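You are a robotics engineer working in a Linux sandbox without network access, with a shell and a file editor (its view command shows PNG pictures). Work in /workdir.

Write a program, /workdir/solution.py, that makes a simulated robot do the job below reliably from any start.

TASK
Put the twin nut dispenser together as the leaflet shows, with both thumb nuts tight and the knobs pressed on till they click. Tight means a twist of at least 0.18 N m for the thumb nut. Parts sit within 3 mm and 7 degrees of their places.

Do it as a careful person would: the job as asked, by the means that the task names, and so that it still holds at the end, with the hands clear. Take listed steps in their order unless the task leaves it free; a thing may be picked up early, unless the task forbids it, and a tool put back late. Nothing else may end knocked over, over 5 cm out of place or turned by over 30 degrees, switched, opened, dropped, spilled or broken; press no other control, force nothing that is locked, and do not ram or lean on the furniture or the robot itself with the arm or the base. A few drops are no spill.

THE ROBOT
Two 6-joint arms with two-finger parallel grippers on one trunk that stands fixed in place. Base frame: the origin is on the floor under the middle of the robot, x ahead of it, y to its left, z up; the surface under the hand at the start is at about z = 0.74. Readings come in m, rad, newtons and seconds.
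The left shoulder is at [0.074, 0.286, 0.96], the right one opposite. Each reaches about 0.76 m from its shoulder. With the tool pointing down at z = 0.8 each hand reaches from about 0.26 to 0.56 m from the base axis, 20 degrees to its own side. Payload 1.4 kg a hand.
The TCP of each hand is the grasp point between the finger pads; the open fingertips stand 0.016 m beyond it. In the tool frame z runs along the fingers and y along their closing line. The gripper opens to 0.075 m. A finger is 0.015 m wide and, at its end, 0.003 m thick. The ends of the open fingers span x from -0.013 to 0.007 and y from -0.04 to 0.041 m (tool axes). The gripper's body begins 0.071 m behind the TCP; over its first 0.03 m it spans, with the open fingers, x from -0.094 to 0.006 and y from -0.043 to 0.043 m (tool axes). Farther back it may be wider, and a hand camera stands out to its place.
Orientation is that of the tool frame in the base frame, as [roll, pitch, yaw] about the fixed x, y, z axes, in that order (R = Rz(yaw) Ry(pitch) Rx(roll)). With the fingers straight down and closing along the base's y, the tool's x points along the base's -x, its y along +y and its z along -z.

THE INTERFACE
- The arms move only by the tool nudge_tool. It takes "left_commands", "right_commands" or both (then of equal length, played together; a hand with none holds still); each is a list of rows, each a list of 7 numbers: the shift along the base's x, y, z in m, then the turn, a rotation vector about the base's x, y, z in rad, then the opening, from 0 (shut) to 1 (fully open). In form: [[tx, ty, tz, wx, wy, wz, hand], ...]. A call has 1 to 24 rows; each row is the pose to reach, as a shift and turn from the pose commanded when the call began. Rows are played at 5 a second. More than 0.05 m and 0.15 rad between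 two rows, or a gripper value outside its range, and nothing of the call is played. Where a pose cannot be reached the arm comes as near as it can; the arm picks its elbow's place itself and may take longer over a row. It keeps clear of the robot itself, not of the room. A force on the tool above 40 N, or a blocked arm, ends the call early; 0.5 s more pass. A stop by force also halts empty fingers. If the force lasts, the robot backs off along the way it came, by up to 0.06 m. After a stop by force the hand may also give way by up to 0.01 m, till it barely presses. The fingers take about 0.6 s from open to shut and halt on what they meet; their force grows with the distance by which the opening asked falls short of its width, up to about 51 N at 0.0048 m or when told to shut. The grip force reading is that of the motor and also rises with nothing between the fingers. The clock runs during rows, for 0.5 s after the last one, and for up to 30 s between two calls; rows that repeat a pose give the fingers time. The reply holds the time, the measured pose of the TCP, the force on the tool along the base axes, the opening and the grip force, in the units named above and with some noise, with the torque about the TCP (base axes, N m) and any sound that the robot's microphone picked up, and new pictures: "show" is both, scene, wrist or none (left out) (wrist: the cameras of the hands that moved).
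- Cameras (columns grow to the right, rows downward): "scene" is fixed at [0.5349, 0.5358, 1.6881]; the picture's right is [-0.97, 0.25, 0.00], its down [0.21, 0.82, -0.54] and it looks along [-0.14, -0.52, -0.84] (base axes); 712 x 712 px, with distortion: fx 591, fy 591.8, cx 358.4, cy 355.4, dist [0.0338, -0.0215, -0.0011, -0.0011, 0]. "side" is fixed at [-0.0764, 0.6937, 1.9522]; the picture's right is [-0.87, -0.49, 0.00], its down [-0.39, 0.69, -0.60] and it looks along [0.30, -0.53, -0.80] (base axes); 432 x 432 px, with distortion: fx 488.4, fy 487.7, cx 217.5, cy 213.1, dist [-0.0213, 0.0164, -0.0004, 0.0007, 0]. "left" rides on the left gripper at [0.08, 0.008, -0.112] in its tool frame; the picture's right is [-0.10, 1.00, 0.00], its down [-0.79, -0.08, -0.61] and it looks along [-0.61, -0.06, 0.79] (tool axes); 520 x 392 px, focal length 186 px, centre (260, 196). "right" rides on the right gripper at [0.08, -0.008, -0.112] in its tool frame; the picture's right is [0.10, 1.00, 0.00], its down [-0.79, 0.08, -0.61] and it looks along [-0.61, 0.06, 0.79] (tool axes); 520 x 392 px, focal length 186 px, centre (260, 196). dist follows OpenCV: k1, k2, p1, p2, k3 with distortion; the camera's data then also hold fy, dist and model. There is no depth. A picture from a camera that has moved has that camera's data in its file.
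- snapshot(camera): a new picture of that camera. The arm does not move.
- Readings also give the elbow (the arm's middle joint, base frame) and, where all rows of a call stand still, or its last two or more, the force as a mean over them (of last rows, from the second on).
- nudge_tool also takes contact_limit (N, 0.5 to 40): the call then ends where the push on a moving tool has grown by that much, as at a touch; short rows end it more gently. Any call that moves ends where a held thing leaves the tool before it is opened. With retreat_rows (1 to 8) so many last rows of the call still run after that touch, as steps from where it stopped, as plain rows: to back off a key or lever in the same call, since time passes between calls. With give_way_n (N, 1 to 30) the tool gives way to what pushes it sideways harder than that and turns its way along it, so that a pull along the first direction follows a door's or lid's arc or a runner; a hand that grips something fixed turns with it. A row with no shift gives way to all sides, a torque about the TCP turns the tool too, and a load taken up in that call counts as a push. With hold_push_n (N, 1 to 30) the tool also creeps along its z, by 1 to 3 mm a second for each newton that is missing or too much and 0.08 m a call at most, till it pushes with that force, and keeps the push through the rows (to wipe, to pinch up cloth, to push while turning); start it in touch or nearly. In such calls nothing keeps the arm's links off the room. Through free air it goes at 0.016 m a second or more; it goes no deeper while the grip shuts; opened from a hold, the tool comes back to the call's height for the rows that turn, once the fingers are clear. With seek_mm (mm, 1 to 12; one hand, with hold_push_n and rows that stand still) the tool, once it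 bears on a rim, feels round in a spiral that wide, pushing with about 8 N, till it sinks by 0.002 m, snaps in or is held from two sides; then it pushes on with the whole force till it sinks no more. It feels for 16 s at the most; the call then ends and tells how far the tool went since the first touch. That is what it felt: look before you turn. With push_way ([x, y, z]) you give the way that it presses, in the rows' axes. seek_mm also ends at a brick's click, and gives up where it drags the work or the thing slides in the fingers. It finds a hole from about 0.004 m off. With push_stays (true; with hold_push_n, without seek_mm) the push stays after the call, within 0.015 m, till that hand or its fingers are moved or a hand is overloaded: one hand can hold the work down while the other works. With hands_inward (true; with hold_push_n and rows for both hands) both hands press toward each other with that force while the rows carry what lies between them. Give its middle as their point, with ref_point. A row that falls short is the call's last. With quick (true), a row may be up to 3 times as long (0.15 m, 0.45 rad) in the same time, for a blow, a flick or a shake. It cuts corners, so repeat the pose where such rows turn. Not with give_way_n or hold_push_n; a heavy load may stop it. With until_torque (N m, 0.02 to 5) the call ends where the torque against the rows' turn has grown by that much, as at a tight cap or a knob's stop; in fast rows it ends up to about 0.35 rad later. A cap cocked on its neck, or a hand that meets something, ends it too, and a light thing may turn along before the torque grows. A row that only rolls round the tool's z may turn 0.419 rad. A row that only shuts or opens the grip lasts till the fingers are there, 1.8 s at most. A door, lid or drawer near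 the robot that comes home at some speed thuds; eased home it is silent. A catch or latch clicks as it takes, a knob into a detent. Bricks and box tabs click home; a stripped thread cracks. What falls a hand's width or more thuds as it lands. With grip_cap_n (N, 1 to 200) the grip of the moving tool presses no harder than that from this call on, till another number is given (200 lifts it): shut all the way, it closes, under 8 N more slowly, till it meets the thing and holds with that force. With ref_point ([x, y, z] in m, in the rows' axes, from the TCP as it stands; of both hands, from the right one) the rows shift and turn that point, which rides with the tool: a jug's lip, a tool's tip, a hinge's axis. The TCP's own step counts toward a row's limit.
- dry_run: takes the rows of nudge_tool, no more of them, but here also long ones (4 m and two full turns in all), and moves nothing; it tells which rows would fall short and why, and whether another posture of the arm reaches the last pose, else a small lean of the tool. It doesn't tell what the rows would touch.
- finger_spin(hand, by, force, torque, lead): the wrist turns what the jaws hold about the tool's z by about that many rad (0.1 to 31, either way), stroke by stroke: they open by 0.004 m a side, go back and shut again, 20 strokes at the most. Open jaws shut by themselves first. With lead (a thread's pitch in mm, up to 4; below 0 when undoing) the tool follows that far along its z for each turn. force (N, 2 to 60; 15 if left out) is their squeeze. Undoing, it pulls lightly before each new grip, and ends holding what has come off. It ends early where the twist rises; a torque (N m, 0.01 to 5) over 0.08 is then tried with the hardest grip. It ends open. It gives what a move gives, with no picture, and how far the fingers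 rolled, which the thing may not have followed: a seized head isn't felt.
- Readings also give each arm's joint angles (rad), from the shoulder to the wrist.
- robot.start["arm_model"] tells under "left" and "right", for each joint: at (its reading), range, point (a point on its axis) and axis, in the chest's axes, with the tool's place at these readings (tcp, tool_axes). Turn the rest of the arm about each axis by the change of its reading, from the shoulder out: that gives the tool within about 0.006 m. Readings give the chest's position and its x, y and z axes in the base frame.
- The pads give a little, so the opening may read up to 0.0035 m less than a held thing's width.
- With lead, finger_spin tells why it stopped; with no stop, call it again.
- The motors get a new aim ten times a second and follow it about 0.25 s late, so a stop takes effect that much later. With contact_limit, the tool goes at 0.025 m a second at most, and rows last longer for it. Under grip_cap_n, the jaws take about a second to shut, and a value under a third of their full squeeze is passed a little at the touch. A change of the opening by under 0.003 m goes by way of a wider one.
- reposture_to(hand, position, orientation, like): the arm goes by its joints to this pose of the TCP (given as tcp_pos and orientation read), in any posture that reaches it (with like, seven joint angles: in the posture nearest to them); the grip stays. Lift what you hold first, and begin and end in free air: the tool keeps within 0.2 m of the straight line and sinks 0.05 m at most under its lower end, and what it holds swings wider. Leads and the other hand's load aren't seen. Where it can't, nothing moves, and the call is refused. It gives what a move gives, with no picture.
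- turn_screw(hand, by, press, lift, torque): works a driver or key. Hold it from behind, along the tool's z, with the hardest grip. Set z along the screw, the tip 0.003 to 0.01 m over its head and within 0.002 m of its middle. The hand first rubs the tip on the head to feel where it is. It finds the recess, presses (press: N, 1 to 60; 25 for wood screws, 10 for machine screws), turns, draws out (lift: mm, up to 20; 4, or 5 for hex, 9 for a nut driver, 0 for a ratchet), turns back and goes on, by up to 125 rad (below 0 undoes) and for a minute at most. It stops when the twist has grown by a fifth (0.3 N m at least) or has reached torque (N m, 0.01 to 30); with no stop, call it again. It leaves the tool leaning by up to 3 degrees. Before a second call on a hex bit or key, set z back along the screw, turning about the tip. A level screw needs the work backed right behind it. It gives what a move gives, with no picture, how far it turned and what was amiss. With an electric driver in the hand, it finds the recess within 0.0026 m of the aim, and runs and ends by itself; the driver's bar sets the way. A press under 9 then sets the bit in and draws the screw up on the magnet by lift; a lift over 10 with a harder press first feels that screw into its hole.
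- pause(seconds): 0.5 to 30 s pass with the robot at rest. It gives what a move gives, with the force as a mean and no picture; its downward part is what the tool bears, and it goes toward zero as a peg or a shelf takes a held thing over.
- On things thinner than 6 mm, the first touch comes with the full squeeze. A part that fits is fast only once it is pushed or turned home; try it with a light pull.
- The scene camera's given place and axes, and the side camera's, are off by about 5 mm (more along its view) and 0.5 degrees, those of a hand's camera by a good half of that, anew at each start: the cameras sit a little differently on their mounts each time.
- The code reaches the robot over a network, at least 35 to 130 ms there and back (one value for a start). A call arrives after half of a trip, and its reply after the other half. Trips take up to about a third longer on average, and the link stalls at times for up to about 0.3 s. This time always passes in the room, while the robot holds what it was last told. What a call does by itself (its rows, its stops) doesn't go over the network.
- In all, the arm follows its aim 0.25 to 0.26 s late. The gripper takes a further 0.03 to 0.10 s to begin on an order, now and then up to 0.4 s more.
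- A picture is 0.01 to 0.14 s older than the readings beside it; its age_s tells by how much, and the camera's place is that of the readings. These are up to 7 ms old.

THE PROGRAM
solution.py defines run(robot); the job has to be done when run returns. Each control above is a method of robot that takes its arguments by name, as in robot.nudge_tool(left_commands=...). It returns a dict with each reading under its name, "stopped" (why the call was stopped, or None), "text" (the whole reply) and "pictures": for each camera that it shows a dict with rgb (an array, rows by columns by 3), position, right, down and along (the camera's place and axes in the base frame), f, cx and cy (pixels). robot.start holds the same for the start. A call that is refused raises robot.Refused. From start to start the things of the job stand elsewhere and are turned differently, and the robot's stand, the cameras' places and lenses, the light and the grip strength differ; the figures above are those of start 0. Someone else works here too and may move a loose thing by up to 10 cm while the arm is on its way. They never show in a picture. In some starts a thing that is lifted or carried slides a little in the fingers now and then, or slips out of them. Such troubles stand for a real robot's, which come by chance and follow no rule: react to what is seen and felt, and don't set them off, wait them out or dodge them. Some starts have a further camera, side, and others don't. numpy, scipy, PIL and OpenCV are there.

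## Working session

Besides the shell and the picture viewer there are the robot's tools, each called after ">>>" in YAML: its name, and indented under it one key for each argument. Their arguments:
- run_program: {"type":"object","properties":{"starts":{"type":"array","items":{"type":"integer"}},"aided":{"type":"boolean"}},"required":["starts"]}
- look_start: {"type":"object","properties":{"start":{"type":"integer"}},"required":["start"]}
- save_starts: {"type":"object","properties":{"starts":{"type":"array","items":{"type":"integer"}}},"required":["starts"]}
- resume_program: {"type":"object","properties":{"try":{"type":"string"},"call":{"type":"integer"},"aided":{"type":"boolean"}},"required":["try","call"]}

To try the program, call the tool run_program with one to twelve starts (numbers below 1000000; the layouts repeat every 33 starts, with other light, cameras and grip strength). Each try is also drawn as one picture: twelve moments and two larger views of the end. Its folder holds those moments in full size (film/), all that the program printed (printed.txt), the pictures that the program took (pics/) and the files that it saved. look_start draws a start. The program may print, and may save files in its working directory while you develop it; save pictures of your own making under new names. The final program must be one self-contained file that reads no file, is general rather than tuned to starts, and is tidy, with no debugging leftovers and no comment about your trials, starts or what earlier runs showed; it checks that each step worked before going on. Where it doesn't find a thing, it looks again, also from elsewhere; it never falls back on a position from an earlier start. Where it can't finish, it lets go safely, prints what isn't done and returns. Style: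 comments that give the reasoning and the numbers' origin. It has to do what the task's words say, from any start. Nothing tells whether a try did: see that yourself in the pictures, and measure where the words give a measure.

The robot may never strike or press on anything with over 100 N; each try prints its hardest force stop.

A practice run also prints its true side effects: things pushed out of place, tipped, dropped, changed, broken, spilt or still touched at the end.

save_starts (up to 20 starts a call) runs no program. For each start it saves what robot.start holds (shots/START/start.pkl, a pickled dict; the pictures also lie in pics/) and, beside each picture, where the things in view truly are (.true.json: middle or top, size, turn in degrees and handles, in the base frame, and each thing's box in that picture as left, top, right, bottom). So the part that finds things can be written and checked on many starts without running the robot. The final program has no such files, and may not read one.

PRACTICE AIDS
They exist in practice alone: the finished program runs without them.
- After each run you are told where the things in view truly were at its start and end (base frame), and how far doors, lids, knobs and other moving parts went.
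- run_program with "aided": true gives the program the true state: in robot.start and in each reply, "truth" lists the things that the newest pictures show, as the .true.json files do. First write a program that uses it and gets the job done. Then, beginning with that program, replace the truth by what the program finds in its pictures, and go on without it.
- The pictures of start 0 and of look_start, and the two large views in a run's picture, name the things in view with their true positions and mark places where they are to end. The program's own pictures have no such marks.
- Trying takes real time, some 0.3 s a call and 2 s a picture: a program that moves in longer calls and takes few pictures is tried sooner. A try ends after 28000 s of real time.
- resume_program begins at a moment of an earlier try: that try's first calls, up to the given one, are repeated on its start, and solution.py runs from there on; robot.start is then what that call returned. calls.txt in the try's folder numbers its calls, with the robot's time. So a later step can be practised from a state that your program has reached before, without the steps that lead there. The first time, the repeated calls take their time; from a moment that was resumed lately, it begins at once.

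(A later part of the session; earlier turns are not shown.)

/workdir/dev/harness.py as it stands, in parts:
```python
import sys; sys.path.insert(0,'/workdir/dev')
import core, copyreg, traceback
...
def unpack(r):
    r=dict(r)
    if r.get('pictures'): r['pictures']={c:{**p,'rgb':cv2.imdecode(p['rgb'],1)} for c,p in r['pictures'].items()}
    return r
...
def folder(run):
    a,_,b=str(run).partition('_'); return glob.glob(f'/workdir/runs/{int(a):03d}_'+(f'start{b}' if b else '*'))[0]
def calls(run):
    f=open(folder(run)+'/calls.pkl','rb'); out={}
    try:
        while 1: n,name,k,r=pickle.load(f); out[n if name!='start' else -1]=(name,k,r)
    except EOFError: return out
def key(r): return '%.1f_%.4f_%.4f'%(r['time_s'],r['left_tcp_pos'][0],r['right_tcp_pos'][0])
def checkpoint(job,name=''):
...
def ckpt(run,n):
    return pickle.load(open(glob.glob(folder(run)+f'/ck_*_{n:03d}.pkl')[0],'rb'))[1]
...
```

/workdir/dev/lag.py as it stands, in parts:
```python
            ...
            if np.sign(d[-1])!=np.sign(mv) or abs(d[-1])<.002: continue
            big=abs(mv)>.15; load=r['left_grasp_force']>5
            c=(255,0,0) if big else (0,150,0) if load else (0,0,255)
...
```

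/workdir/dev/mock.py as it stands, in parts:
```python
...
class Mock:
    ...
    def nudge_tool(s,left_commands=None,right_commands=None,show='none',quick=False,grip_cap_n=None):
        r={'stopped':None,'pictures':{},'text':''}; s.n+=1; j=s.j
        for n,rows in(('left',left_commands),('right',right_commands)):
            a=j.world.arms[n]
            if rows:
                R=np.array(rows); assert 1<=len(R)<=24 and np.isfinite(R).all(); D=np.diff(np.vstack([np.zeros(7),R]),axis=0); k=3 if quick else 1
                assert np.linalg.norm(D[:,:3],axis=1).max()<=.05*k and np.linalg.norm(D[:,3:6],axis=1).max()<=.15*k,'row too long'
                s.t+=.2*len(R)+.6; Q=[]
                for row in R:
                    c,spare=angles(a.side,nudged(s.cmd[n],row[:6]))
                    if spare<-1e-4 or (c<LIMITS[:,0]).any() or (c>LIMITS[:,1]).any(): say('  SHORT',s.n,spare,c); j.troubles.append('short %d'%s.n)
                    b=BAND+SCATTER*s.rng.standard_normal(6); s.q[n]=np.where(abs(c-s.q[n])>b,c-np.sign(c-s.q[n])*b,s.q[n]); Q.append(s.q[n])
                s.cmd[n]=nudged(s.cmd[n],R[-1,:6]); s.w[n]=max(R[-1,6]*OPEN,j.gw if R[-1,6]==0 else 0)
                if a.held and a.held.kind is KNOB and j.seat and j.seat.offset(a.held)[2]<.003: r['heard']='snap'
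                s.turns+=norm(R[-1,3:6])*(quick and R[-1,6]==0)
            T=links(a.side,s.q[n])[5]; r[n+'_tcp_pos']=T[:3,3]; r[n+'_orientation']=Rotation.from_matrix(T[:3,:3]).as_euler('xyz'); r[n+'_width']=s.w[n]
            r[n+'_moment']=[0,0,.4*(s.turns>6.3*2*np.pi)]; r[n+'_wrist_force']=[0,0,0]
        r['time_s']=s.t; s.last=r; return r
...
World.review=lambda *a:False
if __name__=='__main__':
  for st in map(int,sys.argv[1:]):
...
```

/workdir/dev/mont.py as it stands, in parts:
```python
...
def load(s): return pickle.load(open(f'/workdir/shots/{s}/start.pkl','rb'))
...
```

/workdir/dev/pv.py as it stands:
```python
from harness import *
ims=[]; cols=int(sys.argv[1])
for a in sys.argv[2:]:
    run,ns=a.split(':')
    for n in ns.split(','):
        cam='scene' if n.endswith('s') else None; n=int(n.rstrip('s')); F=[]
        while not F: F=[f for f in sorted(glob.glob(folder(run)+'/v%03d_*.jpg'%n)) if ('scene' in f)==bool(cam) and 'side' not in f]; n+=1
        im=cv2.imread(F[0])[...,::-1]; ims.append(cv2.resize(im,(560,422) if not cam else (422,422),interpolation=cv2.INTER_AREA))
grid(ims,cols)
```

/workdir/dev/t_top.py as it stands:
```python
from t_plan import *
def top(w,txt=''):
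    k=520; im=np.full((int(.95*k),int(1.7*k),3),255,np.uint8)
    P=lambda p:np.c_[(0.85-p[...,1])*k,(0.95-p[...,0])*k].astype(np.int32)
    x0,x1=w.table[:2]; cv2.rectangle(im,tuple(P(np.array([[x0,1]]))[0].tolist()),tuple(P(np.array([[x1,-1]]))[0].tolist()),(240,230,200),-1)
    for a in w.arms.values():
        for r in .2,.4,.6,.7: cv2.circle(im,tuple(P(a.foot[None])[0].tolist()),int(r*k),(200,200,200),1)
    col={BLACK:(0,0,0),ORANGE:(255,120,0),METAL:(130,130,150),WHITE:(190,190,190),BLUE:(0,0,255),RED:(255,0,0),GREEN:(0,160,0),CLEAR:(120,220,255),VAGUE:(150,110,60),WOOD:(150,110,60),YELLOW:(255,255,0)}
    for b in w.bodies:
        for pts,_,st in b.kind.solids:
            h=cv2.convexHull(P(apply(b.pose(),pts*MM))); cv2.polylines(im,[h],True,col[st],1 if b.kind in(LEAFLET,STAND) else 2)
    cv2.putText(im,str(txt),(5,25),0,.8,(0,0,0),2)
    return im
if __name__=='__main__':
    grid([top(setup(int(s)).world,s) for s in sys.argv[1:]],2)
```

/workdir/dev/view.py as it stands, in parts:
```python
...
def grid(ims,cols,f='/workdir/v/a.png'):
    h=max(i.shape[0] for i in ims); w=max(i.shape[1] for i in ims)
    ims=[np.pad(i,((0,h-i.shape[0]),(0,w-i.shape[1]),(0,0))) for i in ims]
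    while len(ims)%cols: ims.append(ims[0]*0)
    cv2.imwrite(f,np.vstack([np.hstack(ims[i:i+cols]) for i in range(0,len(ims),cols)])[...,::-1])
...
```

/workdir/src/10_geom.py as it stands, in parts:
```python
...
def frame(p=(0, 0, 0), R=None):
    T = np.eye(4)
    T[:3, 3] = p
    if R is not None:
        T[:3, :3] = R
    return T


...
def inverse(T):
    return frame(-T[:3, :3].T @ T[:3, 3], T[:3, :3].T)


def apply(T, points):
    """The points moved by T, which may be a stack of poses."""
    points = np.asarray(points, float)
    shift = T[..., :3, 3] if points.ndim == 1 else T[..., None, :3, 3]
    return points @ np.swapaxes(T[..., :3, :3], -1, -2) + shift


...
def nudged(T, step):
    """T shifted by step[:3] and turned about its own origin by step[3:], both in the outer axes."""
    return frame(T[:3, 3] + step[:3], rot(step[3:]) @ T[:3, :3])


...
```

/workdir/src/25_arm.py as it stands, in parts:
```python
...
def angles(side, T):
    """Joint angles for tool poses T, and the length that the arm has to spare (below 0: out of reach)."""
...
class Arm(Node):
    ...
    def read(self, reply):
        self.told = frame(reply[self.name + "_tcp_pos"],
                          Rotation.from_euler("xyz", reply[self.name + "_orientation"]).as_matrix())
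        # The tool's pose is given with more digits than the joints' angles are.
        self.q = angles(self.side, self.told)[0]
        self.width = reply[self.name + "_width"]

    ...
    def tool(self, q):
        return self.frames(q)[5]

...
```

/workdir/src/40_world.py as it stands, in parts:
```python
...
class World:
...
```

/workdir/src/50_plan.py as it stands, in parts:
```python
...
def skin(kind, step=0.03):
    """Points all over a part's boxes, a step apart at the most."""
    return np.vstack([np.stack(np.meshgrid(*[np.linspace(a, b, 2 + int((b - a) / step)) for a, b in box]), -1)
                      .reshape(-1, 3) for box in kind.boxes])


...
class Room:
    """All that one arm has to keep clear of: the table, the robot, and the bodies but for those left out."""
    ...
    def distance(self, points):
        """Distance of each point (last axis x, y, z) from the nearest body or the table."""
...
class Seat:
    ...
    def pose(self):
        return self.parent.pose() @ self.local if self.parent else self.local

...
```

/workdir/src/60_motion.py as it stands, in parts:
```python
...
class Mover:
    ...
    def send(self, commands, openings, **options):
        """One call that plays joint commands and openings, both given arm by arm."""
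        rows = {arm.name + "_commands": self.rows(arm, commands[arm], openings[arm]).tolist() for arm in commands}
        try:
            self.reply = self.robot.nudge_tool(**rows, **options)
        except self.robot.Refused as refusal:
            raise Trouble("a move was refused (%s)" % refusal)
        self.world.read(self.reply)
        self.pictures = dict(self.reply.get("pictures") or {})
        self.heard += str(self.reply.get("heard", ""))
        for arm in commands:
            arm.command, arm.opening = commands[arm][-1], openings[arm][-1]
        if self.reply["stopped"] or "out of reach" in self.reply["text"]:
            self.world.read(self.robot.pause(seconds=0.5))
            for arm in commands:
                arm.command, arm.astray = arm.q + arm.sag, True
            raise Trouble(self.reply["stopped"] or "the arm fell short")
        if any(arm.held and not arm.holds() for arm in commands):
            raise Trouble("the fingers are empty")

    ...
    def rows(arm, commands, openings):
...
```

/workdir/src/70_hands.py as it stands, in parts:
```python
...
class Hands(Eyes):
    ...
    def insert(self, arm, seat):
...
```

View /workdir/v/a.png

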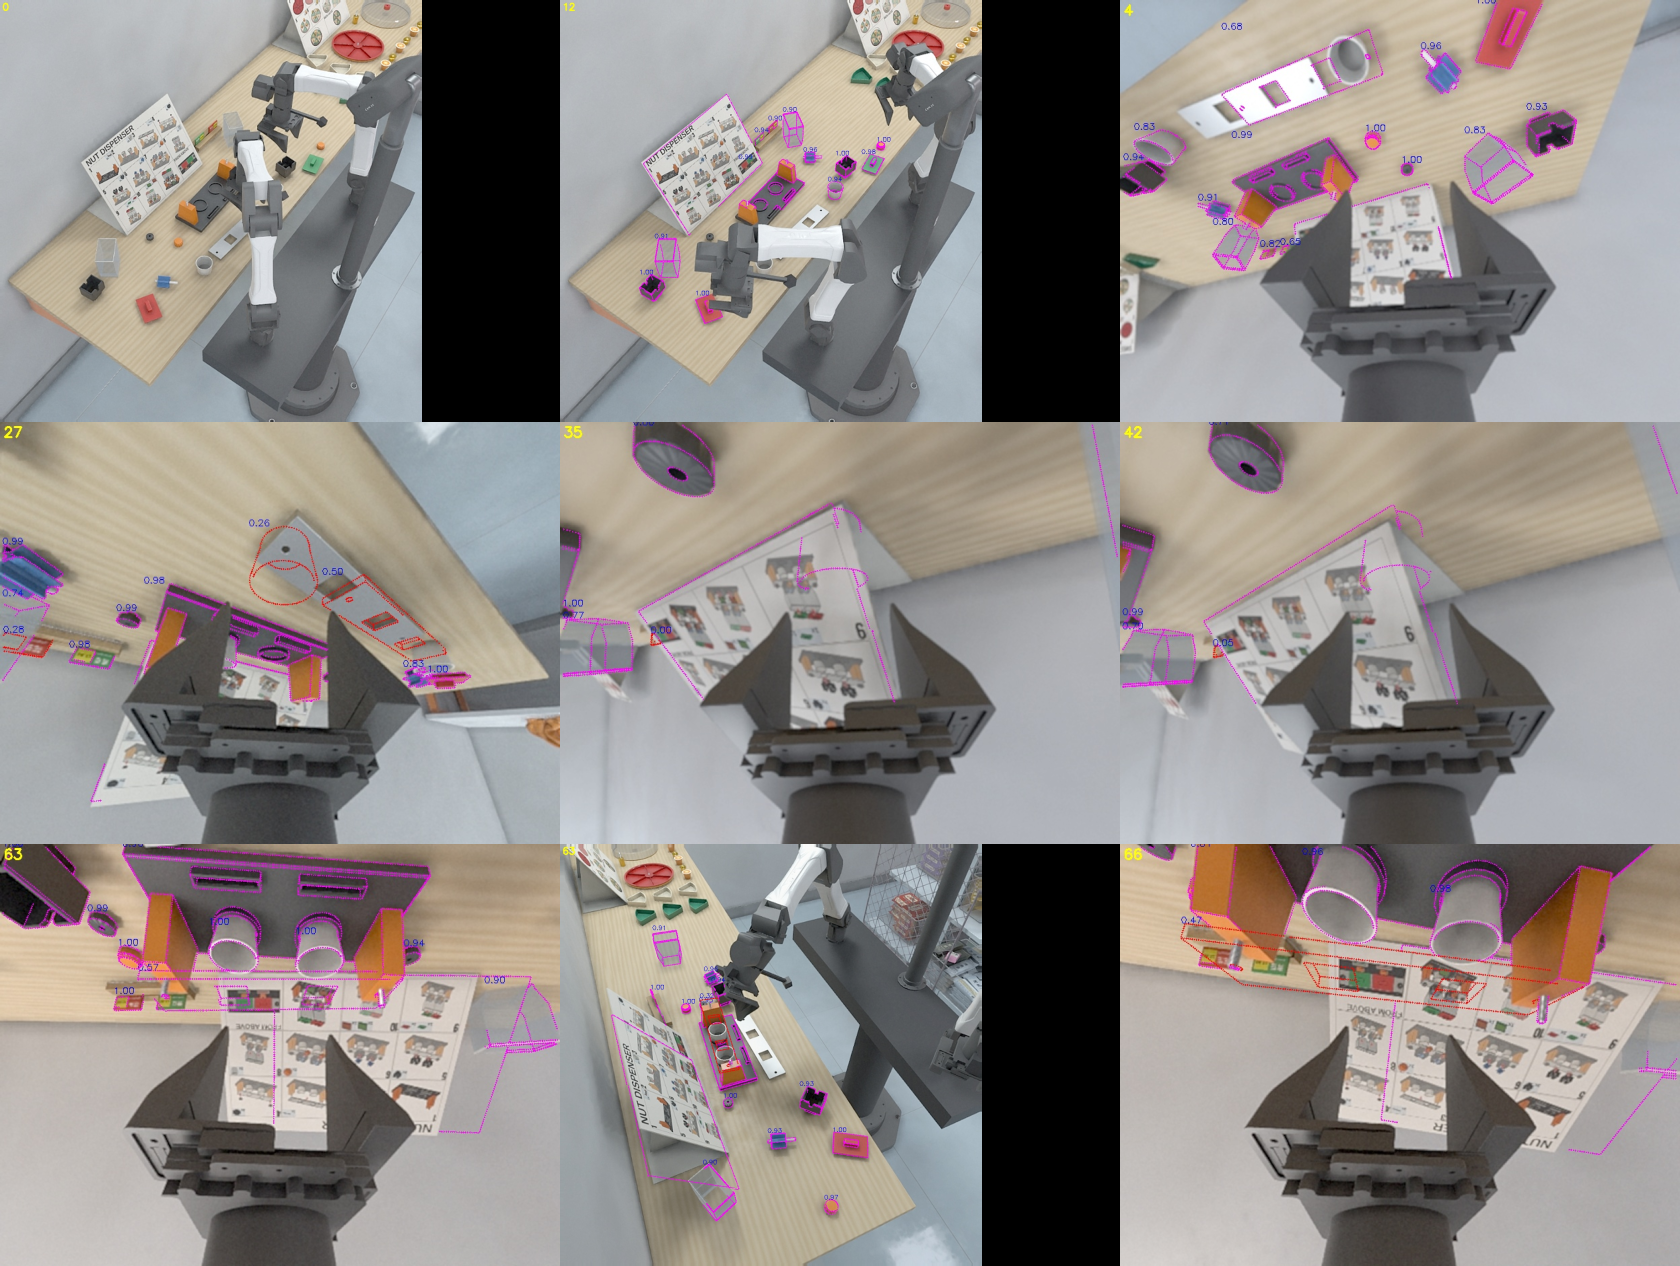

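```bash
cd /workdir && cat > /tmp/c.py <<'EOF'
import sys; sys.path.insert(0,'/workdir/dev')
from harness import *
def show(run,a,b,arm):
    C=calls(run)
    for n in range(a,b+1):
        name,k,r=C[n]; rows=np.array(k.get(arm+'_commands',[[0]*7]))
        if 'time_s' not in r: continue
        T=[t for t in (r.get('truth') or {}).get('things',[])] if isinstance(r.get('truth'),dict) else (r.get('truth') or [])
        print(n,name[:5],len(rows),'last',rows[-1].round(3),{a:b for a,b in k.items() if 'comm' not in a},'t',r['time_s'],'p',r[arm+'_tcp_pos'],'w',r[arm+'_width'],'g',r[arm+'_grasp_force'],'F',r[arm+'_wrist_force'],r.get('heard'))
        if r.get('stopped'): print('    ',r['text'][:420].replace('\n',' | '))
if __name__=='__main__':
  for a in sys.argv[1:]:
    run,x,y,arm=a.split(':'); print('--',a); show(run,int(x),int(y),arm)
EOF
python3 /tmp/c.py 033_160:258:260:left 033_160:52:54:left 033_154:58:60:right 033_143:46:48:left 033_148:389:391:right 033_153:82:84:left | cut -c1-330; python3 dev/pv.py 3 033_160:48,257,262 033_154:56,59 033_143:47
```

```text
-- 033_160:258:260:left
258 nudge 5 last [ 0.001 -0.004 -0.043  0.014 -0.008 -0.05   1.   ] {'show': 'none'} t 591.6 p [0.3438, 0.3363, 0.8032] w 0.0746 g 0.1 F [-0.1, 0.9, 1.5] None
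259 nudge 1 last [0. 0. 0. 0. 0. 0. 0.] {'show': 'none', 'grip_cap_n': np.float64(25.0)} t 593.2 p [0.3454, 0.3369, 0.8028] w 0.0576 g 22.3 F [-1.7, 0.8, 2.1] None
260 nudge 5 last [ 0.013  0.003  0.056 -0.01  -0.06   0.017  0.   ] {'show': 'wrist'} t 595.5 p [0.3494, 0.3383, 0.8448] w 0.0329 g 0.0 F [-0.2, -0.3, -0.4] thud
     time_s: 595.5 | left_tcp_pos: [0.3494, 0.3383, 0.8448] | left_orientation: [3.136, 0.272, -2.761] | left_wrist_force: [-0.2, -0.3, -0.4] | left_moment: [-0.01, -0.01, -0.01] | left_width: 0.0329 | left_grasp_force: 0.0 | left_joint angles: [-0.126, 0.14, 0.0, 2.229, 0.511, 1.644, 0.246] | left_elbow: [0.1159, 0.307, 1.2211]
-- 033_160:52:54:left
52 nudge 1 last [ 0.001  0.    -0.003  0.023 -0.023  0.012  1.   ] {'show': 'none'} t 121.5 p [0.3329, 0.0482, 0.7696] w 0.0744 g 0.1 F [-4.0, 7.0, 16.4] None
53 nudge 1 last [0. 0. 0. 0. 0. 0. 0.] {'show': 'none', 'grip_cap_n': np.float64(38.0)} t 122.7 p [0.3358, 0.0417, 0.7693] w 0.0658 g 33.9 F [-2.8, 4.8, 14.1] None
54 nudge 5 last [ 0.007 -0.008  0.062 -0.04  -0.018 -0.013  0.   ] {'show': 'wrist'} t 124.3 p [0.341, 0.0399, 0.797] w 0.0418 g 0.0 F [-1.3, 1.5, 1.5] None
     time_s: 124.3 | left_tcp_pos: [0.341, 0.0399, 0.797] | left_orientation: [-3.102, 0.356, 3.067] | left_wrist_force: [-1.3, 1.5, 1.5] | left_moment: [0.03, 0.0, 0.02] | left_width: 0.0418 | left_grasp_force: 0.0 | left_joint angles: [0.761, 0.489, 0.0, 1.981, 0.367, 1.761, 0.649] | left_elbow: [0.1641, 0.2011, 1.1929] | righ
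-- 033_154:58:60:right
58 nudge 1 last [0. 0. 0. 0. 0. 0. 0.] {'show': 'none', 'grip_cap_n': np.float64(38.0)} t 122.4 p [0.4234, 0.0356, 0.7666] w 0.0622 g 34.0 F [-0.8, 0.6, 4.1] None
59 nudge 5 last [ 0.006  0.013  0.062  0.039 -0.031  0.016  0.   ] {'show': 'wrist'} t 124.0 p [0.4166, 0.0291, 0.7874] w 0.0622 g 34.3 F [-0.5, -0.1, -4.4] None
60 nudge 10 last [ 0.152 -0.086  0.079 -0.027 -0.006 -0.011  0.   ] {'show': 'wrist'} t 127.0 p [0.5641, -0.0444, 0.9107] w 0.0348 g 0.0 F [4.1, 2.6, -0.2] None
     time_s: 127.0 | left_tcp_pos: [0.2215, 0.4188, 1.0456] | left_orientation: [3.133, 0.19, -2.588] | left_wrist_force: [0.2, 0.4, 0.0] | left_moment: [0.02, 0.02, -0.01] | left_width: 0.075 | left_grasp_force: 0.1 | left_joint angles: [-0.623, -0.241, 0.0, 1.756, 1.436, 1.566, -0.068] | left_elbow: [0.0248, 0.2751, 1.2159] | 
-- 033_143:46:48:left
46 nudge 1 last [0. 0. 0. 0. 0. 0. 0.] {'show': 'none', 'grip_cap_n': np.float64(38.0)} t 114.4 p [0.3471, -0.0008, 0.7647] w 0.0623 g 33.1 F [-1.6, -0.7, 3.0] None
47 nudge 5 last [ 0.005 -0.008  0.054 -0.038 -0.02   0.006  0.   ] {'show': 'wrist'} t 116.0 p [0.3409, 0.0074, 0.7891] w 0.0623 g 33.1 F [0.1, -0.2, -5.0] None
48 nudge 10 last [ 0.161  0.058  0.073  0.038  0.    -0.125  0.   ] {'show': 'wrist'} t 119.0 p [0.5038, 0.0485, 0.9092] w 0.0217 g 0.1 F [4.6, -2.4, 0.5] None
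     time_s: 119.0 | left_tcp_pos: [0.5038, 0.0485, 0.9092] | left_orientation: [-3.082, 0.496, -3.138] | left_wrist_force: [4.6, -2.4, 0.5] | left_moment: [0.02, -0.01, -0.01] | left_width: 0.0217 | left_grasp_force: 0.1 | left_joint angles: [0.539, 0.681, 0.0, 1.222, 0.777, 1.768, 0.482] | left_elbow: [0.2198, 0.204, 1.1652] |
-- 033_148:389:391:right
389 nudge 1 last [0. 0. 0. 0. 0. 0. 0.] {'show': 'none', 'grip_cap_n': np.float64(38.0)} t 845.8 p [0.5959, -0.235, 0.762] w 0.0279 g 33.4 F [4.2, 0.4, 0.5] None
390 nudge 5 last [ 0.006  0.001  0.049  0.003 -0.032 -0.003  0.   ] {'show': 'wrist'} t 847.6 p [0.5953, -0.2351, 0.7911] w 0.0279 g 33.3 F [-0.6, -0.1, -3.3] None
391 nudge 22 last [-0.248  0.226 -0.035 -0.004  0.038  0.26   0.   ] {'show': 'wrist'} t 854.6 p [0.3575, -0.0083, 0.7854] w 0.0041 g 0.4 F [0.0, -0.4, 0.2] None
     time_s: 854.6 | left_tcp_pos: [0.2321, 0.4077, 1.0532] | left_orientation: [-3.114, 0.188, -2.573] | left_wrist_force: [0.6, 0.6, -0.3] | left_moment: [0.02, 0.01, 0.02] | left_width: 0.0405 | left_grasp_force: 0.0 | left_joint angles: [-0.581, -0.222, 0.0, 1.712, 1.464, 1.539, -0.012] | left_elbow: [0.0279, 0.279, 1.217] |
-- 033_153:82:84:left
82 nudge 1 last [0. 0. 0. 0. 0. 0. 0.] {'show': 'none', 'grip_cap_n': np.float64(25.0)} t 202.6 p [0.5814, 0.365, 0.8416] w 0.0027 g 29.1 F [-0.2, -0.5, 1.8] None
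83 nudge 5 last [ 0.007 -0.002  0.067 -0.011 -0.059  0.002  0.   ] {'show': 'wrist'} t 204.2 p [0.5779, 0.3644, 0.8741] w 0.0027 g 29.3 F [-0.5, -0.2, -3.1] None
84 nudge 24 last [-0.221 -0.531  0.025 -0.058 -0.083 -1.157  0.   ] {'show': 'none'} t 210.8 p [0.3639, -0.1615, 0.9685] w 0.0 g 43.3 F [2.1, -2.9, 1.0] thud, thud
     time_s: 210.8 | left_tcp_pos: [0.3639, -0.1615, 0.9685] | left_orientation: [-2.973, 0.696, 2.731] | left_wrist_force: [2.1, -2.9, 1.0] | left_moment: [0.02, 0.0, -0.03] | left_width: 0.0 | left_grasp_force: 43.3 | left_joint angles: [1.021, 0.648, 0.0, 1.126, 0.686, 1.798, 0.469] | left_elbow: [0.1541, 0.1472, 1.1711] | ri
```

View /workdir/v/a.png

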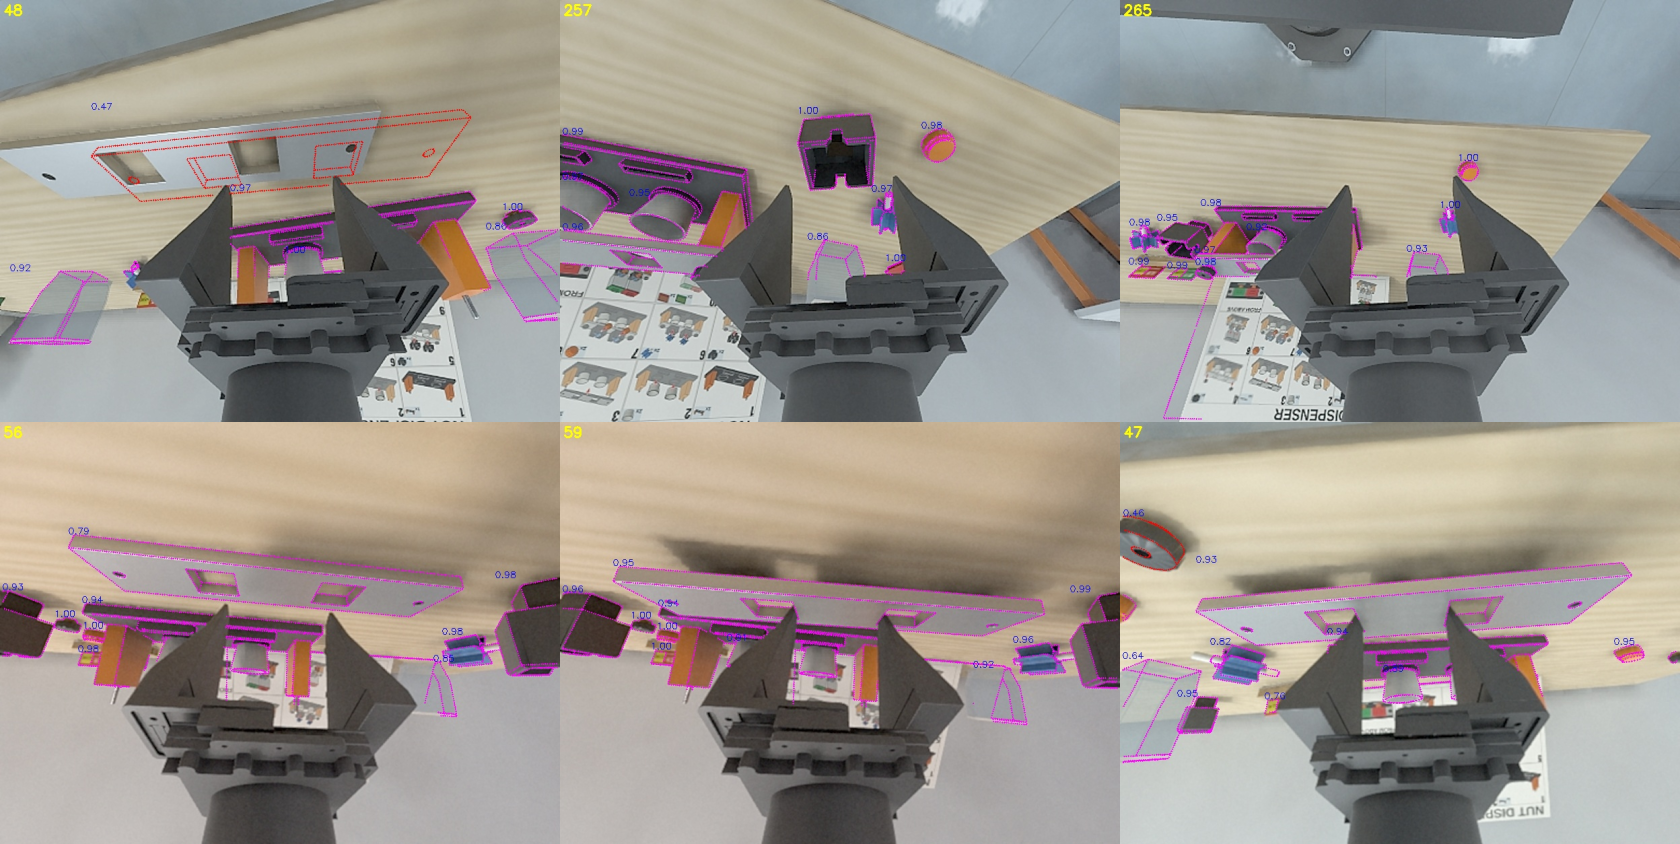

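```bash
cd /workdir && cat > dev/q_path.py <<'EOF'
from harness import *
def looks(run):
    f=open(folder(run)+'/looks.pkl','rb'); L=[]
    try:
        while 1: L.append(pickle.load(f))
    except EOFError: return L
K={k.name:k for k in vars(core).values() if isinstance(k,Kind)}
def path(run,n,name):
    C=calls(run); L=[l for l in looks(run) if l[0]<n][-1]; w=World(unpack(C[-1][2])); arm=w.arms[name]
    arm.errors=[a for a in L[3] if a[0]==name][0][3]; arm.read(C[n-1][2])
    held=[(K[b[0]],b[1]) for b in L[4] if b[2]][0]; local=inverse(arm.pose())@held[1]
    room=Room.__new__(Room); room.arm=arm; room.other=None
    boxes=[(T@frame(box.mean(1)),np.diff(box)[:,0]/2,kind.period==0) for kind,T in [(K[b[0]],b[1]) for b in L[4] if not b[2]] for box in kind.boxes]
    room.poses,room.halves,room.round=(np.array(x) for x in zip(*boxes))
    print(run,n,held[0].name,C[n][2].get('stopped') and 'DROP')
    for row in C[n][1][name+'_commands']:
        q=angles(arm.side,nudged(arm.told,np.array(row[:6])))[0]; T=arm.tool(q)@local; pts=apply(T,skin(held[0],.008)); d=room.distance(pts)
        print('  ',(T[:3,3]*1e3).round(),'clear %.0f'%(d.min()*1e3),'at',(pts[d.argmin()]*1e3).round())
if __name__=='__main__':
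    for a in sys.argv[1:]:
        r,n,name=a.split(':'); path(r,int(n),name)
EOF
python3 dev/q_path.py 033_154:60:right 033_143:48:left 033_150:84:right 027_20:356:right 033_153:84:left; awk '/== bridge plate/{p=1} p' runs/033_start143/log.txt | cut -c1-130 | sed -n 6,50p
```

```text
033_154 60 bridge plate DROP
   [426.  11. 769.] clear 22 at [458. 140. 762.]
   [433.   7. 798.] clear 49 at [417. 139. 802.]
   [454.  -6. 790.] clear 38 at [485. 123. 778.]
   [479. -17. 808.] clear 42 at [508.  25. 803.]
   [503. -30. 826.] clear 23 at [ 525. -162.  833.]
   [525. -46. 845.] clear 9 at [557.  68. 836.]
   [546. -64. 863.] clear 12 at [579.  58. 855.]
   [570. -67. 852.] clear 0 at [596.  62. 846.]
   [580. -68. 838.] clear -2 at [ 578. -176.  843.]
   [580. -68. 838.] clear -2 at [ 578. -176.  843.]
033_143 48 bridge plate DROP
   [347.  24. 776.] clear 24 at [ 325. -108.  771.]
   [355.  25. 805.] clear 51 at [ 332. -107.  800.]
   [379.  31. 803.] clear 49 at [407. -76. 793.]
   [408.  35. 820.] clear 43 at [434. -65. 821.]
   [435.  43. 838.] clear 19 at [458. -65. 830.]
   [461.  54. 856.] clear 20 at [481. -70. 848.]
   [485.  68. 874.] clear 17 at [502. -64. 867.]
   [507.  70. 860.] clear 5 at [508. -62. 855.]
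   [508.  73. 837.] clear -3 at [509. -59. 840.]
   [508.  73. 837.] clear -3 at [509. -59. 840.]
033_150 84 bridge plate DROP
   [ 357. -572.  772.] clear 24 at [ 488. -600.  764.]
   [ 361. -563.  806.] clear 41 at [ 468. -537.  801.]
   [ 362. -553.  839.] clear 30 at [ 469. -526.  834.]
   [ 360. -540.  872.] clear 26 at [ 475. -513.  867.]
   [ 355. -526.  904.] clear 51 at [ 470. -500.  899.]
   [ 373. -502.  891.] clear 35 at [ 471. -495.  883.]
   [ 391. -480.  891.] clear 36 at [ 478. -489.  883.]
   [ 415. -460.  892.] clear 40 at [ 480. -467.  887.]
   [ 430. -435.  892.] clear 40 at [ 481. -442.  888.]
   [ 444. -408.  892.] clear 42 at [ 454. -434.  891.]
   [ 456. -381.  892.] clear 44 at [ 429. -433.  892.]
   [ 466. -352.  892.] clear 45 at [ 421. -428.  893.]
   [ 474. -323.  892.] clear 46 at [ 410. -431.  894.]
   [ 480. -293.  891.] clear 23 at [ 581. -204.  886.]
   [ 484. -262.  891.] clear 27 at [ 575. -164.  885.]
   [ 486. -231.  891.] clear 34 at [ 566. -124.  885.]
   [ 485. -199.  890.] clear 40 at [492. -97. 888.]
   [ 482. -167.  889.] clear 38 at [481. -89. 888.]
   [ 477. -136.  889.] clear 38 at [479. -92. 888.]
   [ 470. -104.  888.] clear 37 at [482. -93. 887.]
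   [460. -73. 887.] clear 37 at [480. -92. 887.]
   [448. -42. 886.] clear 37 at [476. -90. 887.]
   [434. -12. 885.] clear 33 at [388. 111. 881.]
   [418.  17. 884.] clear 30 at [386. 129. 880.]
027_20 356 hopper DROP
   [ 481. -224.  774.] clear 33 at [ 508. -190.  773.]
   [ 486. -198.  790.] clear 46 at [ 513. -164.  788.]
   [ 488. -171.  806.] clear 49 at [ 516. -138.  804.]
   [ 488. -143.  823.] clear 55 at [ 516. -110.  820.]
   [ 486. -115.  840.] clear 68 at [514. -90. 838.]
   [481. -87. 857.] clear 87 at [509. -91. 858.]
   [474. -59. 874.] clear 76 at [447. -20. 881.]
   [464. -31. 892.] clear 59 at [438.   3. 889.]
   [452.  -4. 910.] clear 56 at [426.  30. 907.]
   [438.  22. 927.] clear 64 at [412.  57. 926.]
   [422.  48. 945.] clear 67 at [397.  83. 945.]
   [409.  73. 957.] clear 71 at [397. 107. 958.]
   [411.  86. 935.] clear 49 at [434. 110. 935.]
   [413.  99. 912.] clear 25 at [435. 115. 912.]
   [414. 124. 889.] clear 2 at [434. 111. 889.]
   [414. 136. 878.] clear -7 at [426. 117. 877.]
   [414. 136. 878.] clear -7 at [426. 117. 877.]
033_153 84 hopper DROP
   [612. 306. 778.] clear 38 at [570. 318. 778.]
   [615. 269. 791.] clear 50 at [575. 285. 790.]
   [618. 235. 805.] clear 34 at [660. 208. 831.]
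   [617. 200. 818.] clear 28 at [655. 179. 822.]
   [614. 165. 832.] clear 37 at [651. 142. 836.]
   [614. 129. 849.] clear 50 at [649. 104. 855.]
   [606.  94. 863.] clear 50 at [585.  56. 861.]
   [596.  60. 876.] clear 48 at [571.  38. 873.]
   [583.  27. 890.] clear 45 at [555.  28. 885.]
   [568.  -6. 904.] clear 47 at [541.  27. 894.]
   [550. -38. 919.] clear 62 at [526.  -4. 908.]
   [531. -68. 933.] clear 89 at [509. -33. 921.]
   [509. -97. 947.] clear 120 at [489. -60. 934.]
   [ 485. -124.  961.] clear 207 at [468. -87. 947.]
   [ 459. -150.  975.] clear 220 at [ 444. -112.  960.]
   [ 431. -174.  990.] clear 234 at [ 420. -135.  974.]
   [ 402. -196. 1004.] clear 247 at [ 393. -157.  987.]
   [ 371. -215. 1018.] clear 261 at [ 364. -176. 1001.]
   [ 352. -232.  986.] clear 231 at [ 346. -192.  971.]
   [ 353. -233.  948.] clear 195 at [ 347. -192.  935.]
   [ 353. -233.  909.] clear 158 at [ 347. -191.  898.]
   [ 352. -230.  870.] clear 97 at [ 358. -272.  878.]
   [ 349. -225.  832.] clear 74 at [ 356. -267.  837.]
   [ 346. -217.  794.] clear 51 at [ 339. -175.  791.]
  STOP 48 stopped in row 10 (left hand): the held thing left the tool; the commanded pose is now the measured one
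  TROUBLE 49 stopped in row 10 (left hand): the held thing left the tool; the commanded pose is now the measured one
    leave
    51 look plate 0.04 off [-0.0 0.2 -0.1 -0.0 -0.0 0.0] 
    53 regain
== bridge plate call 53 t 129.6 cpu 27
  rake green lid [0.711 -0.264 0.754]
  pick hopper right tilt 48 w 55.3 at [0.483 -0.316 0.794] trust 0.80
    54 look hopper 0.65  e-t(abs) [4.0 -3.3 0.3]
    57 steer 2 from 5.6 [-0.4 -0.9 0.6 0.5 1.7 -0.8]
    59 look hopper 0.75  e-t [3.7 0.4 1.2] tilt 2
    width 54.9 in hand [-3.1 -0.0 1.1 0.8 -1.8 1.2]
  draw [-0.035 -0.061 0.000]
    60 look hopper 0.69 lid 0.85  e-t [2.7 1.2 0.2] tilt 1
    62 steer 1 from 4.9 [-32.8 1.2 105.1 -3.4 134.2 1.0]
    66 steer 2 from 6.1 [-31.7 0.1 100.4 -3.0 134.3 1.8]
    69 steer 2 from 4.4 [-31.3 0.1 102.1 -3.0 133.5 0.9]
  put down [0.488 -0.300 0.740]
    71 look hopper 0.75  e-t [3.9 -0.0 -0.5] tilt 1
    74 look hopper 0.70  e-t(abs) [2.7 -3.7 0.1]
  raked True
== bridge plate call 74 t 166.4 cpu 33
  inspect [0.680 -0.313 0.754] 0.55
  pick bridge plate left tilt 30 w 62.4 at [0.520 0.061 0.832] trust 0.92
    77 look plate 0.31  
    81 steer 3 from 3.7 [-1.3 0.3 -1.2 0.5 -0.7 -0.2]
  TROUBLE 82 the fingers missed the bridge plate
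== bridge plate call 84 t 189.0 cpu 35
  pick bridge plate left tilt 36 w 62.4 at [0.521 0.061 0.832] trust 0.91
    85 look plate 0.46  
  TROUBLE 87 the fingers missed the bridge plate
== bridge plate call 89 t 198.3 cpu 36
  pick bridge plate left tilt 42 w 62.4 at [0.520 0.059 0.834] trust 0.90
    90 look plate 0.55  
    92 steer 1 from 5.3 [-0.9 -0.3 0.9 0.6 -0.7 -0.3]
  TROUBLE 93 the fingers missed the bridge plate
== bridge plate call 95 t 209.2 cpu 37
  pick bridge plate left tilt 24 w 62.4 at [0.530 0.063 0.837] trust 0.87
    96 look plate 0.20  
  TROUBLE 96 something has been moved
== bridge plate call 96 t 211.8 cpu 39
  inspect [0.529 0.064 0.745] 0.55
  pick bridge plate left tilt 18 w 62.4 at [0.396 0.025 0.745] trust 0.98
    98 look plate 0.89  e-t(abs) [3.4 -2.1 -0.1]
    101 look plate 0.89  e-t [1.1 -0.3 0.8] tilt 2
```

```bash
cd /workdir && grep -l "left the tool" runs/0*/log.txt | tr '\n' ' '; echo; grep -A12 "STOP 312" runs/026*/log.txt | cut -c1-150 | sed 's/.*log.txt.//' ; grep -B8 "STOP 312" runs/026*/log.txt | cut -c1-170 | sed 's/.*log.txt.//'; echo; grep -B30 -A16 "STOP 391" runs/033_start148/log.txt | cut -c1-140; echo; cut -c1-140 runs/033_start150/log.txt | grep -v "look\|steer\|enter\|sink\|leave" | head -70
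```

```text
runs/023_start2/log.txt runs/023_start24/log.txt runs/023_start9/log.txt runs/025_start17/log.txt runs/025_start25/log.txt runs/026_start4/log.txt runs/027_start20/log.txt runs/027_start29/log.txt runs/027_start30/log.txt runs/027_start7/log.txt runs/031_start20/log.txt runs/033_start143/log.txt runs/033_start148/log.txt runs/033_start150/log.txt runs/033_start153/log.txt runs/033_start154/log.txt runs/033_start155/log.txt runs/033_start159/log.txt runs/033_start160/log.txt 
  STOP 312 stopped in row 8 (left hand): the held thing left the tool; the commanded pose is now the measured one
  TROUBLE 313 stopped in row 8 (left hand): the held thing left the tool; the commanded pose is now the measured one
    316 regain
== housing call 316 t 631.9 cpu 38
  pick housing left tilt 36 w 58.0 at [0.543 0.263 0.772] trust 0.94
    318 look housing 0.29  e-t(abs) [-15.0 -7.3 7.6]
  TROUBLE 318 something has been moved
== housing call 318 t 640.1 cpu 40
  pick housing left tilt 42 w 58.0 at [0.549 0.273 0.772] trust 0.40
    323 look housing 0.30  e-t(abs) [-5.9 6.4 7.6]
  TROUBLE 323 something has been moved
== housing call 323 t 655.5 cpu 44
  pick housing left tilt 48 w 58.0 at [0.544 0.272 0.772] trust 0.59
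    twists 0.10 | 0.07 | 0.10 | 0.09 | 0.07 | 0.03 | 0.05 | 0.02 | 0.08 | 0.09 | 0.05 | 0.08 | 0.05 | 0.11 | 0.07 | 0.10 | 0.07 0.07 0.05 | 0.10 0
    nut [-117.8 -0.5 98.1] e-t [-0.1 0.0 0.1] tilt 0
== housing call 306 t 612.6 cpu 36
  pick housing left tilt 30 w 58.0 at [0.394 0.298 0.771] trust 0.98
    307 look housing 1.00  e-t(abs) [-1.3 3.2 0.4]
    309 steer 1 from 9.4 [-0.7 0.9 -0.3 -0.8 -0.3 0.3]
    311 look housing 0.99  e-t [1.3 -1.1 0.9] tilt 0
    width 57.5 in hand [3.3 -0.7 -0.2 0.7 0.8 -0.3]
  STOP 312 stopped in row 8 (left hand): the held thing left the tool; the commanded pose is now the measured one

== knob call 357 t 776.0 cpu 70
  pick knob left tilt 36 w 28.5 at [0.354 0.001 0.749] trust 0.81
    359 look knob 1.00  
    361 steer 1 from 3.4 [-1.1 -0.0 0.1 0.3 -0.6 -0.1]
    363 look knob 0.97  
    width 28.4 in hand [3.6 -0.1 -0.3 -0.2 1.2 -0.0]
    364 look knob 0.95 wheel 0.94 off [-3.2 2.3 32.5 -1.2 -0.3 0.3] 
    367 steer 2 from 4.3 [0.1 0.0 18.3 0.2 -0.5 -0.3]
    368 look knob 0.89 wheel 0.88 off [-0.0 0.1 18.2 -0.2 -0.6 -0.3] 
    369 enter True [0.6 -0.5 8.8 1.7 -0.1 -0.7]
    371 push [1.2 -0.8 -2.7 -0.2 -0.1 -0.3] [-4.1, 3.3, 3.3]
    372 push [0.8 -1.1 -3.3 -0.3 -0.2 -0.1] [-3.2, 1.0, 2.1]
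  HEARD 373 snap
    373 push [1.1 -3.9 -3.9 1.9 0.5 0.0] [-3.2, -2.5, 0.2]
    373 press True [1.1 -3.9 -3.9 1.9 0.5 0.0] [-3.2, -2.5, 0.2]
    leave
    375 look knob 0.93 off [0.7 -0.6 -1.6 0.6 0.4 -0.1] 
== knob call 375 t 810.8 cpu 74
  pick knob right tilt 24 w 28.5 at [0.588 -0.230 0.749] trust 1.00
    378 look knob 0.94  e-t(abs) [-6.6 2.8 0.1]
    382 steer 3 from 11.1 [9.1 2.7 -1.8 -0.6 1.3 0.6]
  TROUBLE 383 the fingers do not get round the knob
    385 regain
== knob call 385 t 836.5 cpu 76
  pick knob right tilt 24 w 28.5 at [0.588 -0.230 0.749] trust 0.97
    386 look knob 0.94  e-t(abs) [-6.6 2.8 0.1]
    388 steer 1 from 3.7 [-1.2 -0.0 -0.3 -0.0 -0.7 -0.0]
    390 look knob 0.71  e-t [1.2 0.1 0.1] tilt 0
    width 27.9 in hand [3.3 0.2 -1.5 -0.3 3.0 0.3]
  put down [0.355 0.000 0.740]
  STOP 391 stopped in row 22 (right hand): the held thing left the tool; the commanded pose is now the measured one
  TROUBLE 392 stopped in row 22 (right hand): the held thing left the tool; the commanded pose is now the measured one
    395 regain
== knob call 395 t 862.7 cpu 79
  inspect [0.352 -0.006 0.749] 0.55
  pick knob left tilt 42 w 28.5 at [0.347 -0.007 0.749] trust 1.00
    398 look knob 1.00  e-t(abs) [-7.4 4.0 -0.1]
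    400 steer 1 from 4.9 [0.1 2.8 1.3 -0.3 -0.4 0.3]
    402 look knob 0.94  e-t [-1.2 0.2 -0.1] tilt 1
    width 27.4 in hand [1.1 -0.2 -1.6 0.2 1.8 -0.2]
    403 look knob 0.94 wheel 0.93 off [-1.2 -1.5 32.6 -1.4 1.5 0.5] e-t [-1.0 -1.1 0.4] tilt 91
    406 steer 2 from 4.0 [-3.2 1.1 17.8 2.0 -0.0 3.3]
    407 look knob 0.93 wheel 0.94 off [-3.3 1.3 17.6 1.6 -0.2 3.3] e-t [-1.0 -0.1 1.1] tilt 89
    410 steer 3 from 2.6 [-1.2 1.7 17.8 1.6 -1.8 4.8]
    411 enter True [1.0 -1.1 8.6 4.9 -1.8 5.5]
    413 push [0.1 -2.1 -4.1 -0.3 0.0 0.1] [-2.2, 1.3, -0.2]
  HEARD 414 snap

  inspect [0.420 0.011 0.797] 0.55
survey stan:98 leaf:77 plat:96 lid:99 lid:97 hous:94 hous:94 whee:94 whee:96 hopp:83 hopp:78 rack:96 cup:96 cup:83 knob:98 knob:97 nut:99 nu
== cup call 9 t 38.1 cpu 17
  rake thumb nut [0.194 -0.015 0.748]
  raked False
  rake thumb nut [0.193 0.173 0.748]
  raked False
  pick cup left tilt 0 w 54.0 at [0.230 0.327 0.761] trust 0.97
    width 53.1 in hand [1.0 0.5 1.1 -0.6 0.7 -0.1]
== cup call 24 t 78.2 cpu 33
  rake thumb nut [0.195 -0.016 0.748]
  raked False
  rake thumb nut [0.193 0.173 0.748]
  raked False
  pick cup right tilt 0 w 54.0 at [0.225 -0.214 0.761] trust 0.90
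    width 53.1 in hand [-1.0 0.2 -1.3 -0.3 -0.1 0.1]
    35 RUB from [1.2 1.2 4.3 -0.2 -0.7 -0.6] rounds 1 True [0.1 3.9 0.4 0.2 -0.6 -0.8]
== bridge plate call 39 t 122.3 cpu 49
  rake thumb nut [0.195 -0.016 0.748]
  raked False
  rake thumb nut [0.193 0.173 0.748]
  raked False
  pick bridge plate right tilt 18 w 54.0 at [0.262 0.013 0.745] trust 0.86
    width 53.7 in hand [1.1 -0.1 -0.5 0.6 -0.0 -0.2]
  put down [0.366 -0.585 0.740]
== bridge plate call 49 t 160.7 cpu 64
  rake thumb nut [0.195 -0.015 0.748]
  pick hopper left tilt 12 w 2.5 at [0.498 0.398 0.794] trust 0.83
    width 2.7 in hand [5.6 -0.3 0.5 0.0 1.2 -0.3]
  draw [0.061 -0.035 0.000]
  put down [0.256 0.045 0.740]
  raked True
== bridge plate call 73 t 217.5 cpu 81
  inspect [0.241 -0.040 0.748] 0.55
  rake thumb nut [0.193 0.173 0.748]
  pick hopper left tilt 6 w 2.5 at [0.253 0.046 0.794] trust 0.79
  TROUBLE 77 something has been moved
== bridge plate call 77 t 245.0 cpu 93
  rake thumb nut [0.193 0.173 0.748]
  raked False
  pick bridge plate right tilt 18 w 62.4 at [0.364 -0.586 0.745] trust 0.74
    width 62.4 in hand [1.0 0.0 1.9 -0.1 0.3 -0.3]
  STOP 84 stopped in row 10 (right hand): the held thing left the tool; the commanded pose is now the measured one
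  TROUBLE 85 stopped in row 10 (right hand): the held thing left the tool; the commanded pose is now the measured one
    88 regain
== bridge plate call 88 t 274.1 cpu 100
  inspect [0.411 -0.489 0.745] 0.55
  rake thumb nut [0.193 0.173 0.748]
  raked False
  pick bridge plate right tilt 24 w 62.4 at [0.377 -0.561 0.745] trust 1.00
    width 62.4 in hand [0.4 -0.2 0.4 -0.0 0.2 0.2]
    100 RUB from [0.7 1.4 22.4 0.1 0.1 0.0] rounds 4 False [3.0 2.0 21.6 0.3 -0.4 -0.1]
    111 RUB from [0.8 -2.5 22.0 -0.6 0.0 0.2] rounds 3 True [2.4 -1.9 16.4 -0.8 0.1 -0.2]
== thumb nut call 117 t 333.7 cpu 112
  rake thumb nut [0.193 0.172 0.748]
  raked False
  pick thumb nut right tilt 18 w 24.6 at [0.240 -0.040 0.748] trust 0.99
    width 24.9 in hand [-2.4 0.0 1.9 -0.5 -1.1 0.2]
    130 RUB from [0.1 -0.0 4.8 -1.2 0.2 -0.9] rounds 1 True [-1.2 -0.4 1.1 -1.5 0.3 -1.1]
== screw call 134 t 369.5 cpu 122
  sweep right 6 210.0
    twists 0.06 | 0.04 | 0.06 | 0.05 | 0.04 | 0.08 | 0.09 | 0.05 | 0.04 | 0.07 0.10 0.05 0.07 0.06 | 0.02 0.11 0.12 0.55
    nut [118.4 0.7 97.9] 
== thumb nut call 177 t 500.7 cpu 123
  rake thumb nut [0.194 0.172 0.748]
  raked False
  TROUBLE 177 no grip takes the thumb nut to its place
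== thumb nut call 177 t 500.7 cpu 130
  rake thumb nut [0.194 0.172 0.748]
  raked False
```

```bash
cd /workdir && cat > /tmp/t.py <<'EOF'
import sys; sys.path.insert(0,'/workdir/dev')
from harness import *
from t_top import top
ims=[]
for run,n in ('033_164',233),('033_150',177),('033_150',77),('033_148',None):
    if n is None: n=int(sorted(glob.glob(folder(run)+'/ck_*'),key=lambda f:int(f[-7:-4]))[3][-7:-4])
    d=ckpt(run,n); w=d['world']; ims.append(top(w,run+' %d'%n)); print(run,w.table)
grid(ims,2)
EOF
python3 /tmp/t.py; grep -n "TROUBLE" -B7 runs/033_start148/log.txt | head -24 | cut -c1-140; grep -B4 "STOP" runs/033_start164/log.txt runs/033_start143/log.txt | cut -c1-200 | grep -v "^--" | sed 's/.*log.txt.//' | grep -B4 force
```

```text
033_164 [ 0.255  0.84  -0.555  0.695]
033_150 [ 0.155  0.745 -1.1    0.595]
033_150 [ 0.155  0.745 -1.1    0.595]
033_148 [ 0.25   0.835 -0.8    0.5  ]
53-    sink True
54-    leave
55-    72 look plate 0.93 off [0.5 -0.3 0.8 -0.3 -0.0 -0.1] e-t [-0.1 0.4 0.8] tilt 0
56-== thumb nut call 72 t 148.8 cpu 31
57-  pick thumb nut right tilt 18 w 24.6 at [0.483 -0.480 0.748] trust 0.94
58-    73 look nut 0.87  e-t(abs) [-7.2 0.7 -0.1]
59-    77 steer 3 from 9.8 [-7.2 -2.5 -5.9 -0.1 -1.3 0.4]
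60:  TROUBLE 78 the fingers do not get round the thumb nut
61-    80 regain
62-== thumb nut call 80 t 164.2 cpu 32
63-  pick thumb nut right tilt 18 w 24.6 at [0.346 0.093 0.748] trust 0.84
64-    81 look nut 0.90  e-t(abs) [-7.2 5.6 -0.1]
65-    85 steer 3 from 11.5 [10.1 -3.2 -1.8 -0.0 0.6 0.3]
66:  TROUBLE 86 the fingers do not get round the thumb nut
67-    88 regain
68-== thumb nut call 88 t 182.1 cpu 34
69-  pick thumb nut right tilt 12 w 24.6 at [0.346 0.093 0.748] trust 0.87
70-    89 look nut 0.92  e-t(abs) [-7.2 5.6 -0.1]
71-    93 steer 3 from 11.6 [10.7 -1.4 -0.9 0.3 0.8 -0.1]
72:  TROUBLE 94 the fingers do not get round the thumb nut
73-    96 regain
74-== thumb nut call 96 t 199.9 cpu 35
75-  pick thumb nut right tilt 12 w 24.6 at [0.483 -0.480 0.748] trust 0.91
76-    97 look nut 0.87  e-t(abs) [-7.2 0.8 -0.1]
    67 look nut 0.99 off [-0.1 -0.0 0.2 0.6 0.4 0.2] e-t [-0.1 -0.2 0.1] tilt 0
== screw call 67 t 137.0 cpu 28
  sweep left 30 135.0
    68 look nut 1.00  e-t [-0.1 -0.0 0.1] tilt 0
  STOP 103 stopped in row 4 (left hand): the force on the tool passed its limit at 40 N (the readings are from after the stop); the commanded pose is now the measured one
--
    227 look nut 1.00 off [0.0 0.2 0.3 0.5 0.3 0.2] e-t [0.6 0.4 0.2] tilt 0
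== screw call 227 t 466.4 cpu 53
  sweep right 18 150.0
    230 look nut 1.00  e-t [0.7 0.6 0.0] tilt 0
  STOP 242 stopped in row 4 (right hand): the force on the tool passed its limit at 40 N (the readings are from after the stop); the commanded pose is now the measured one
```

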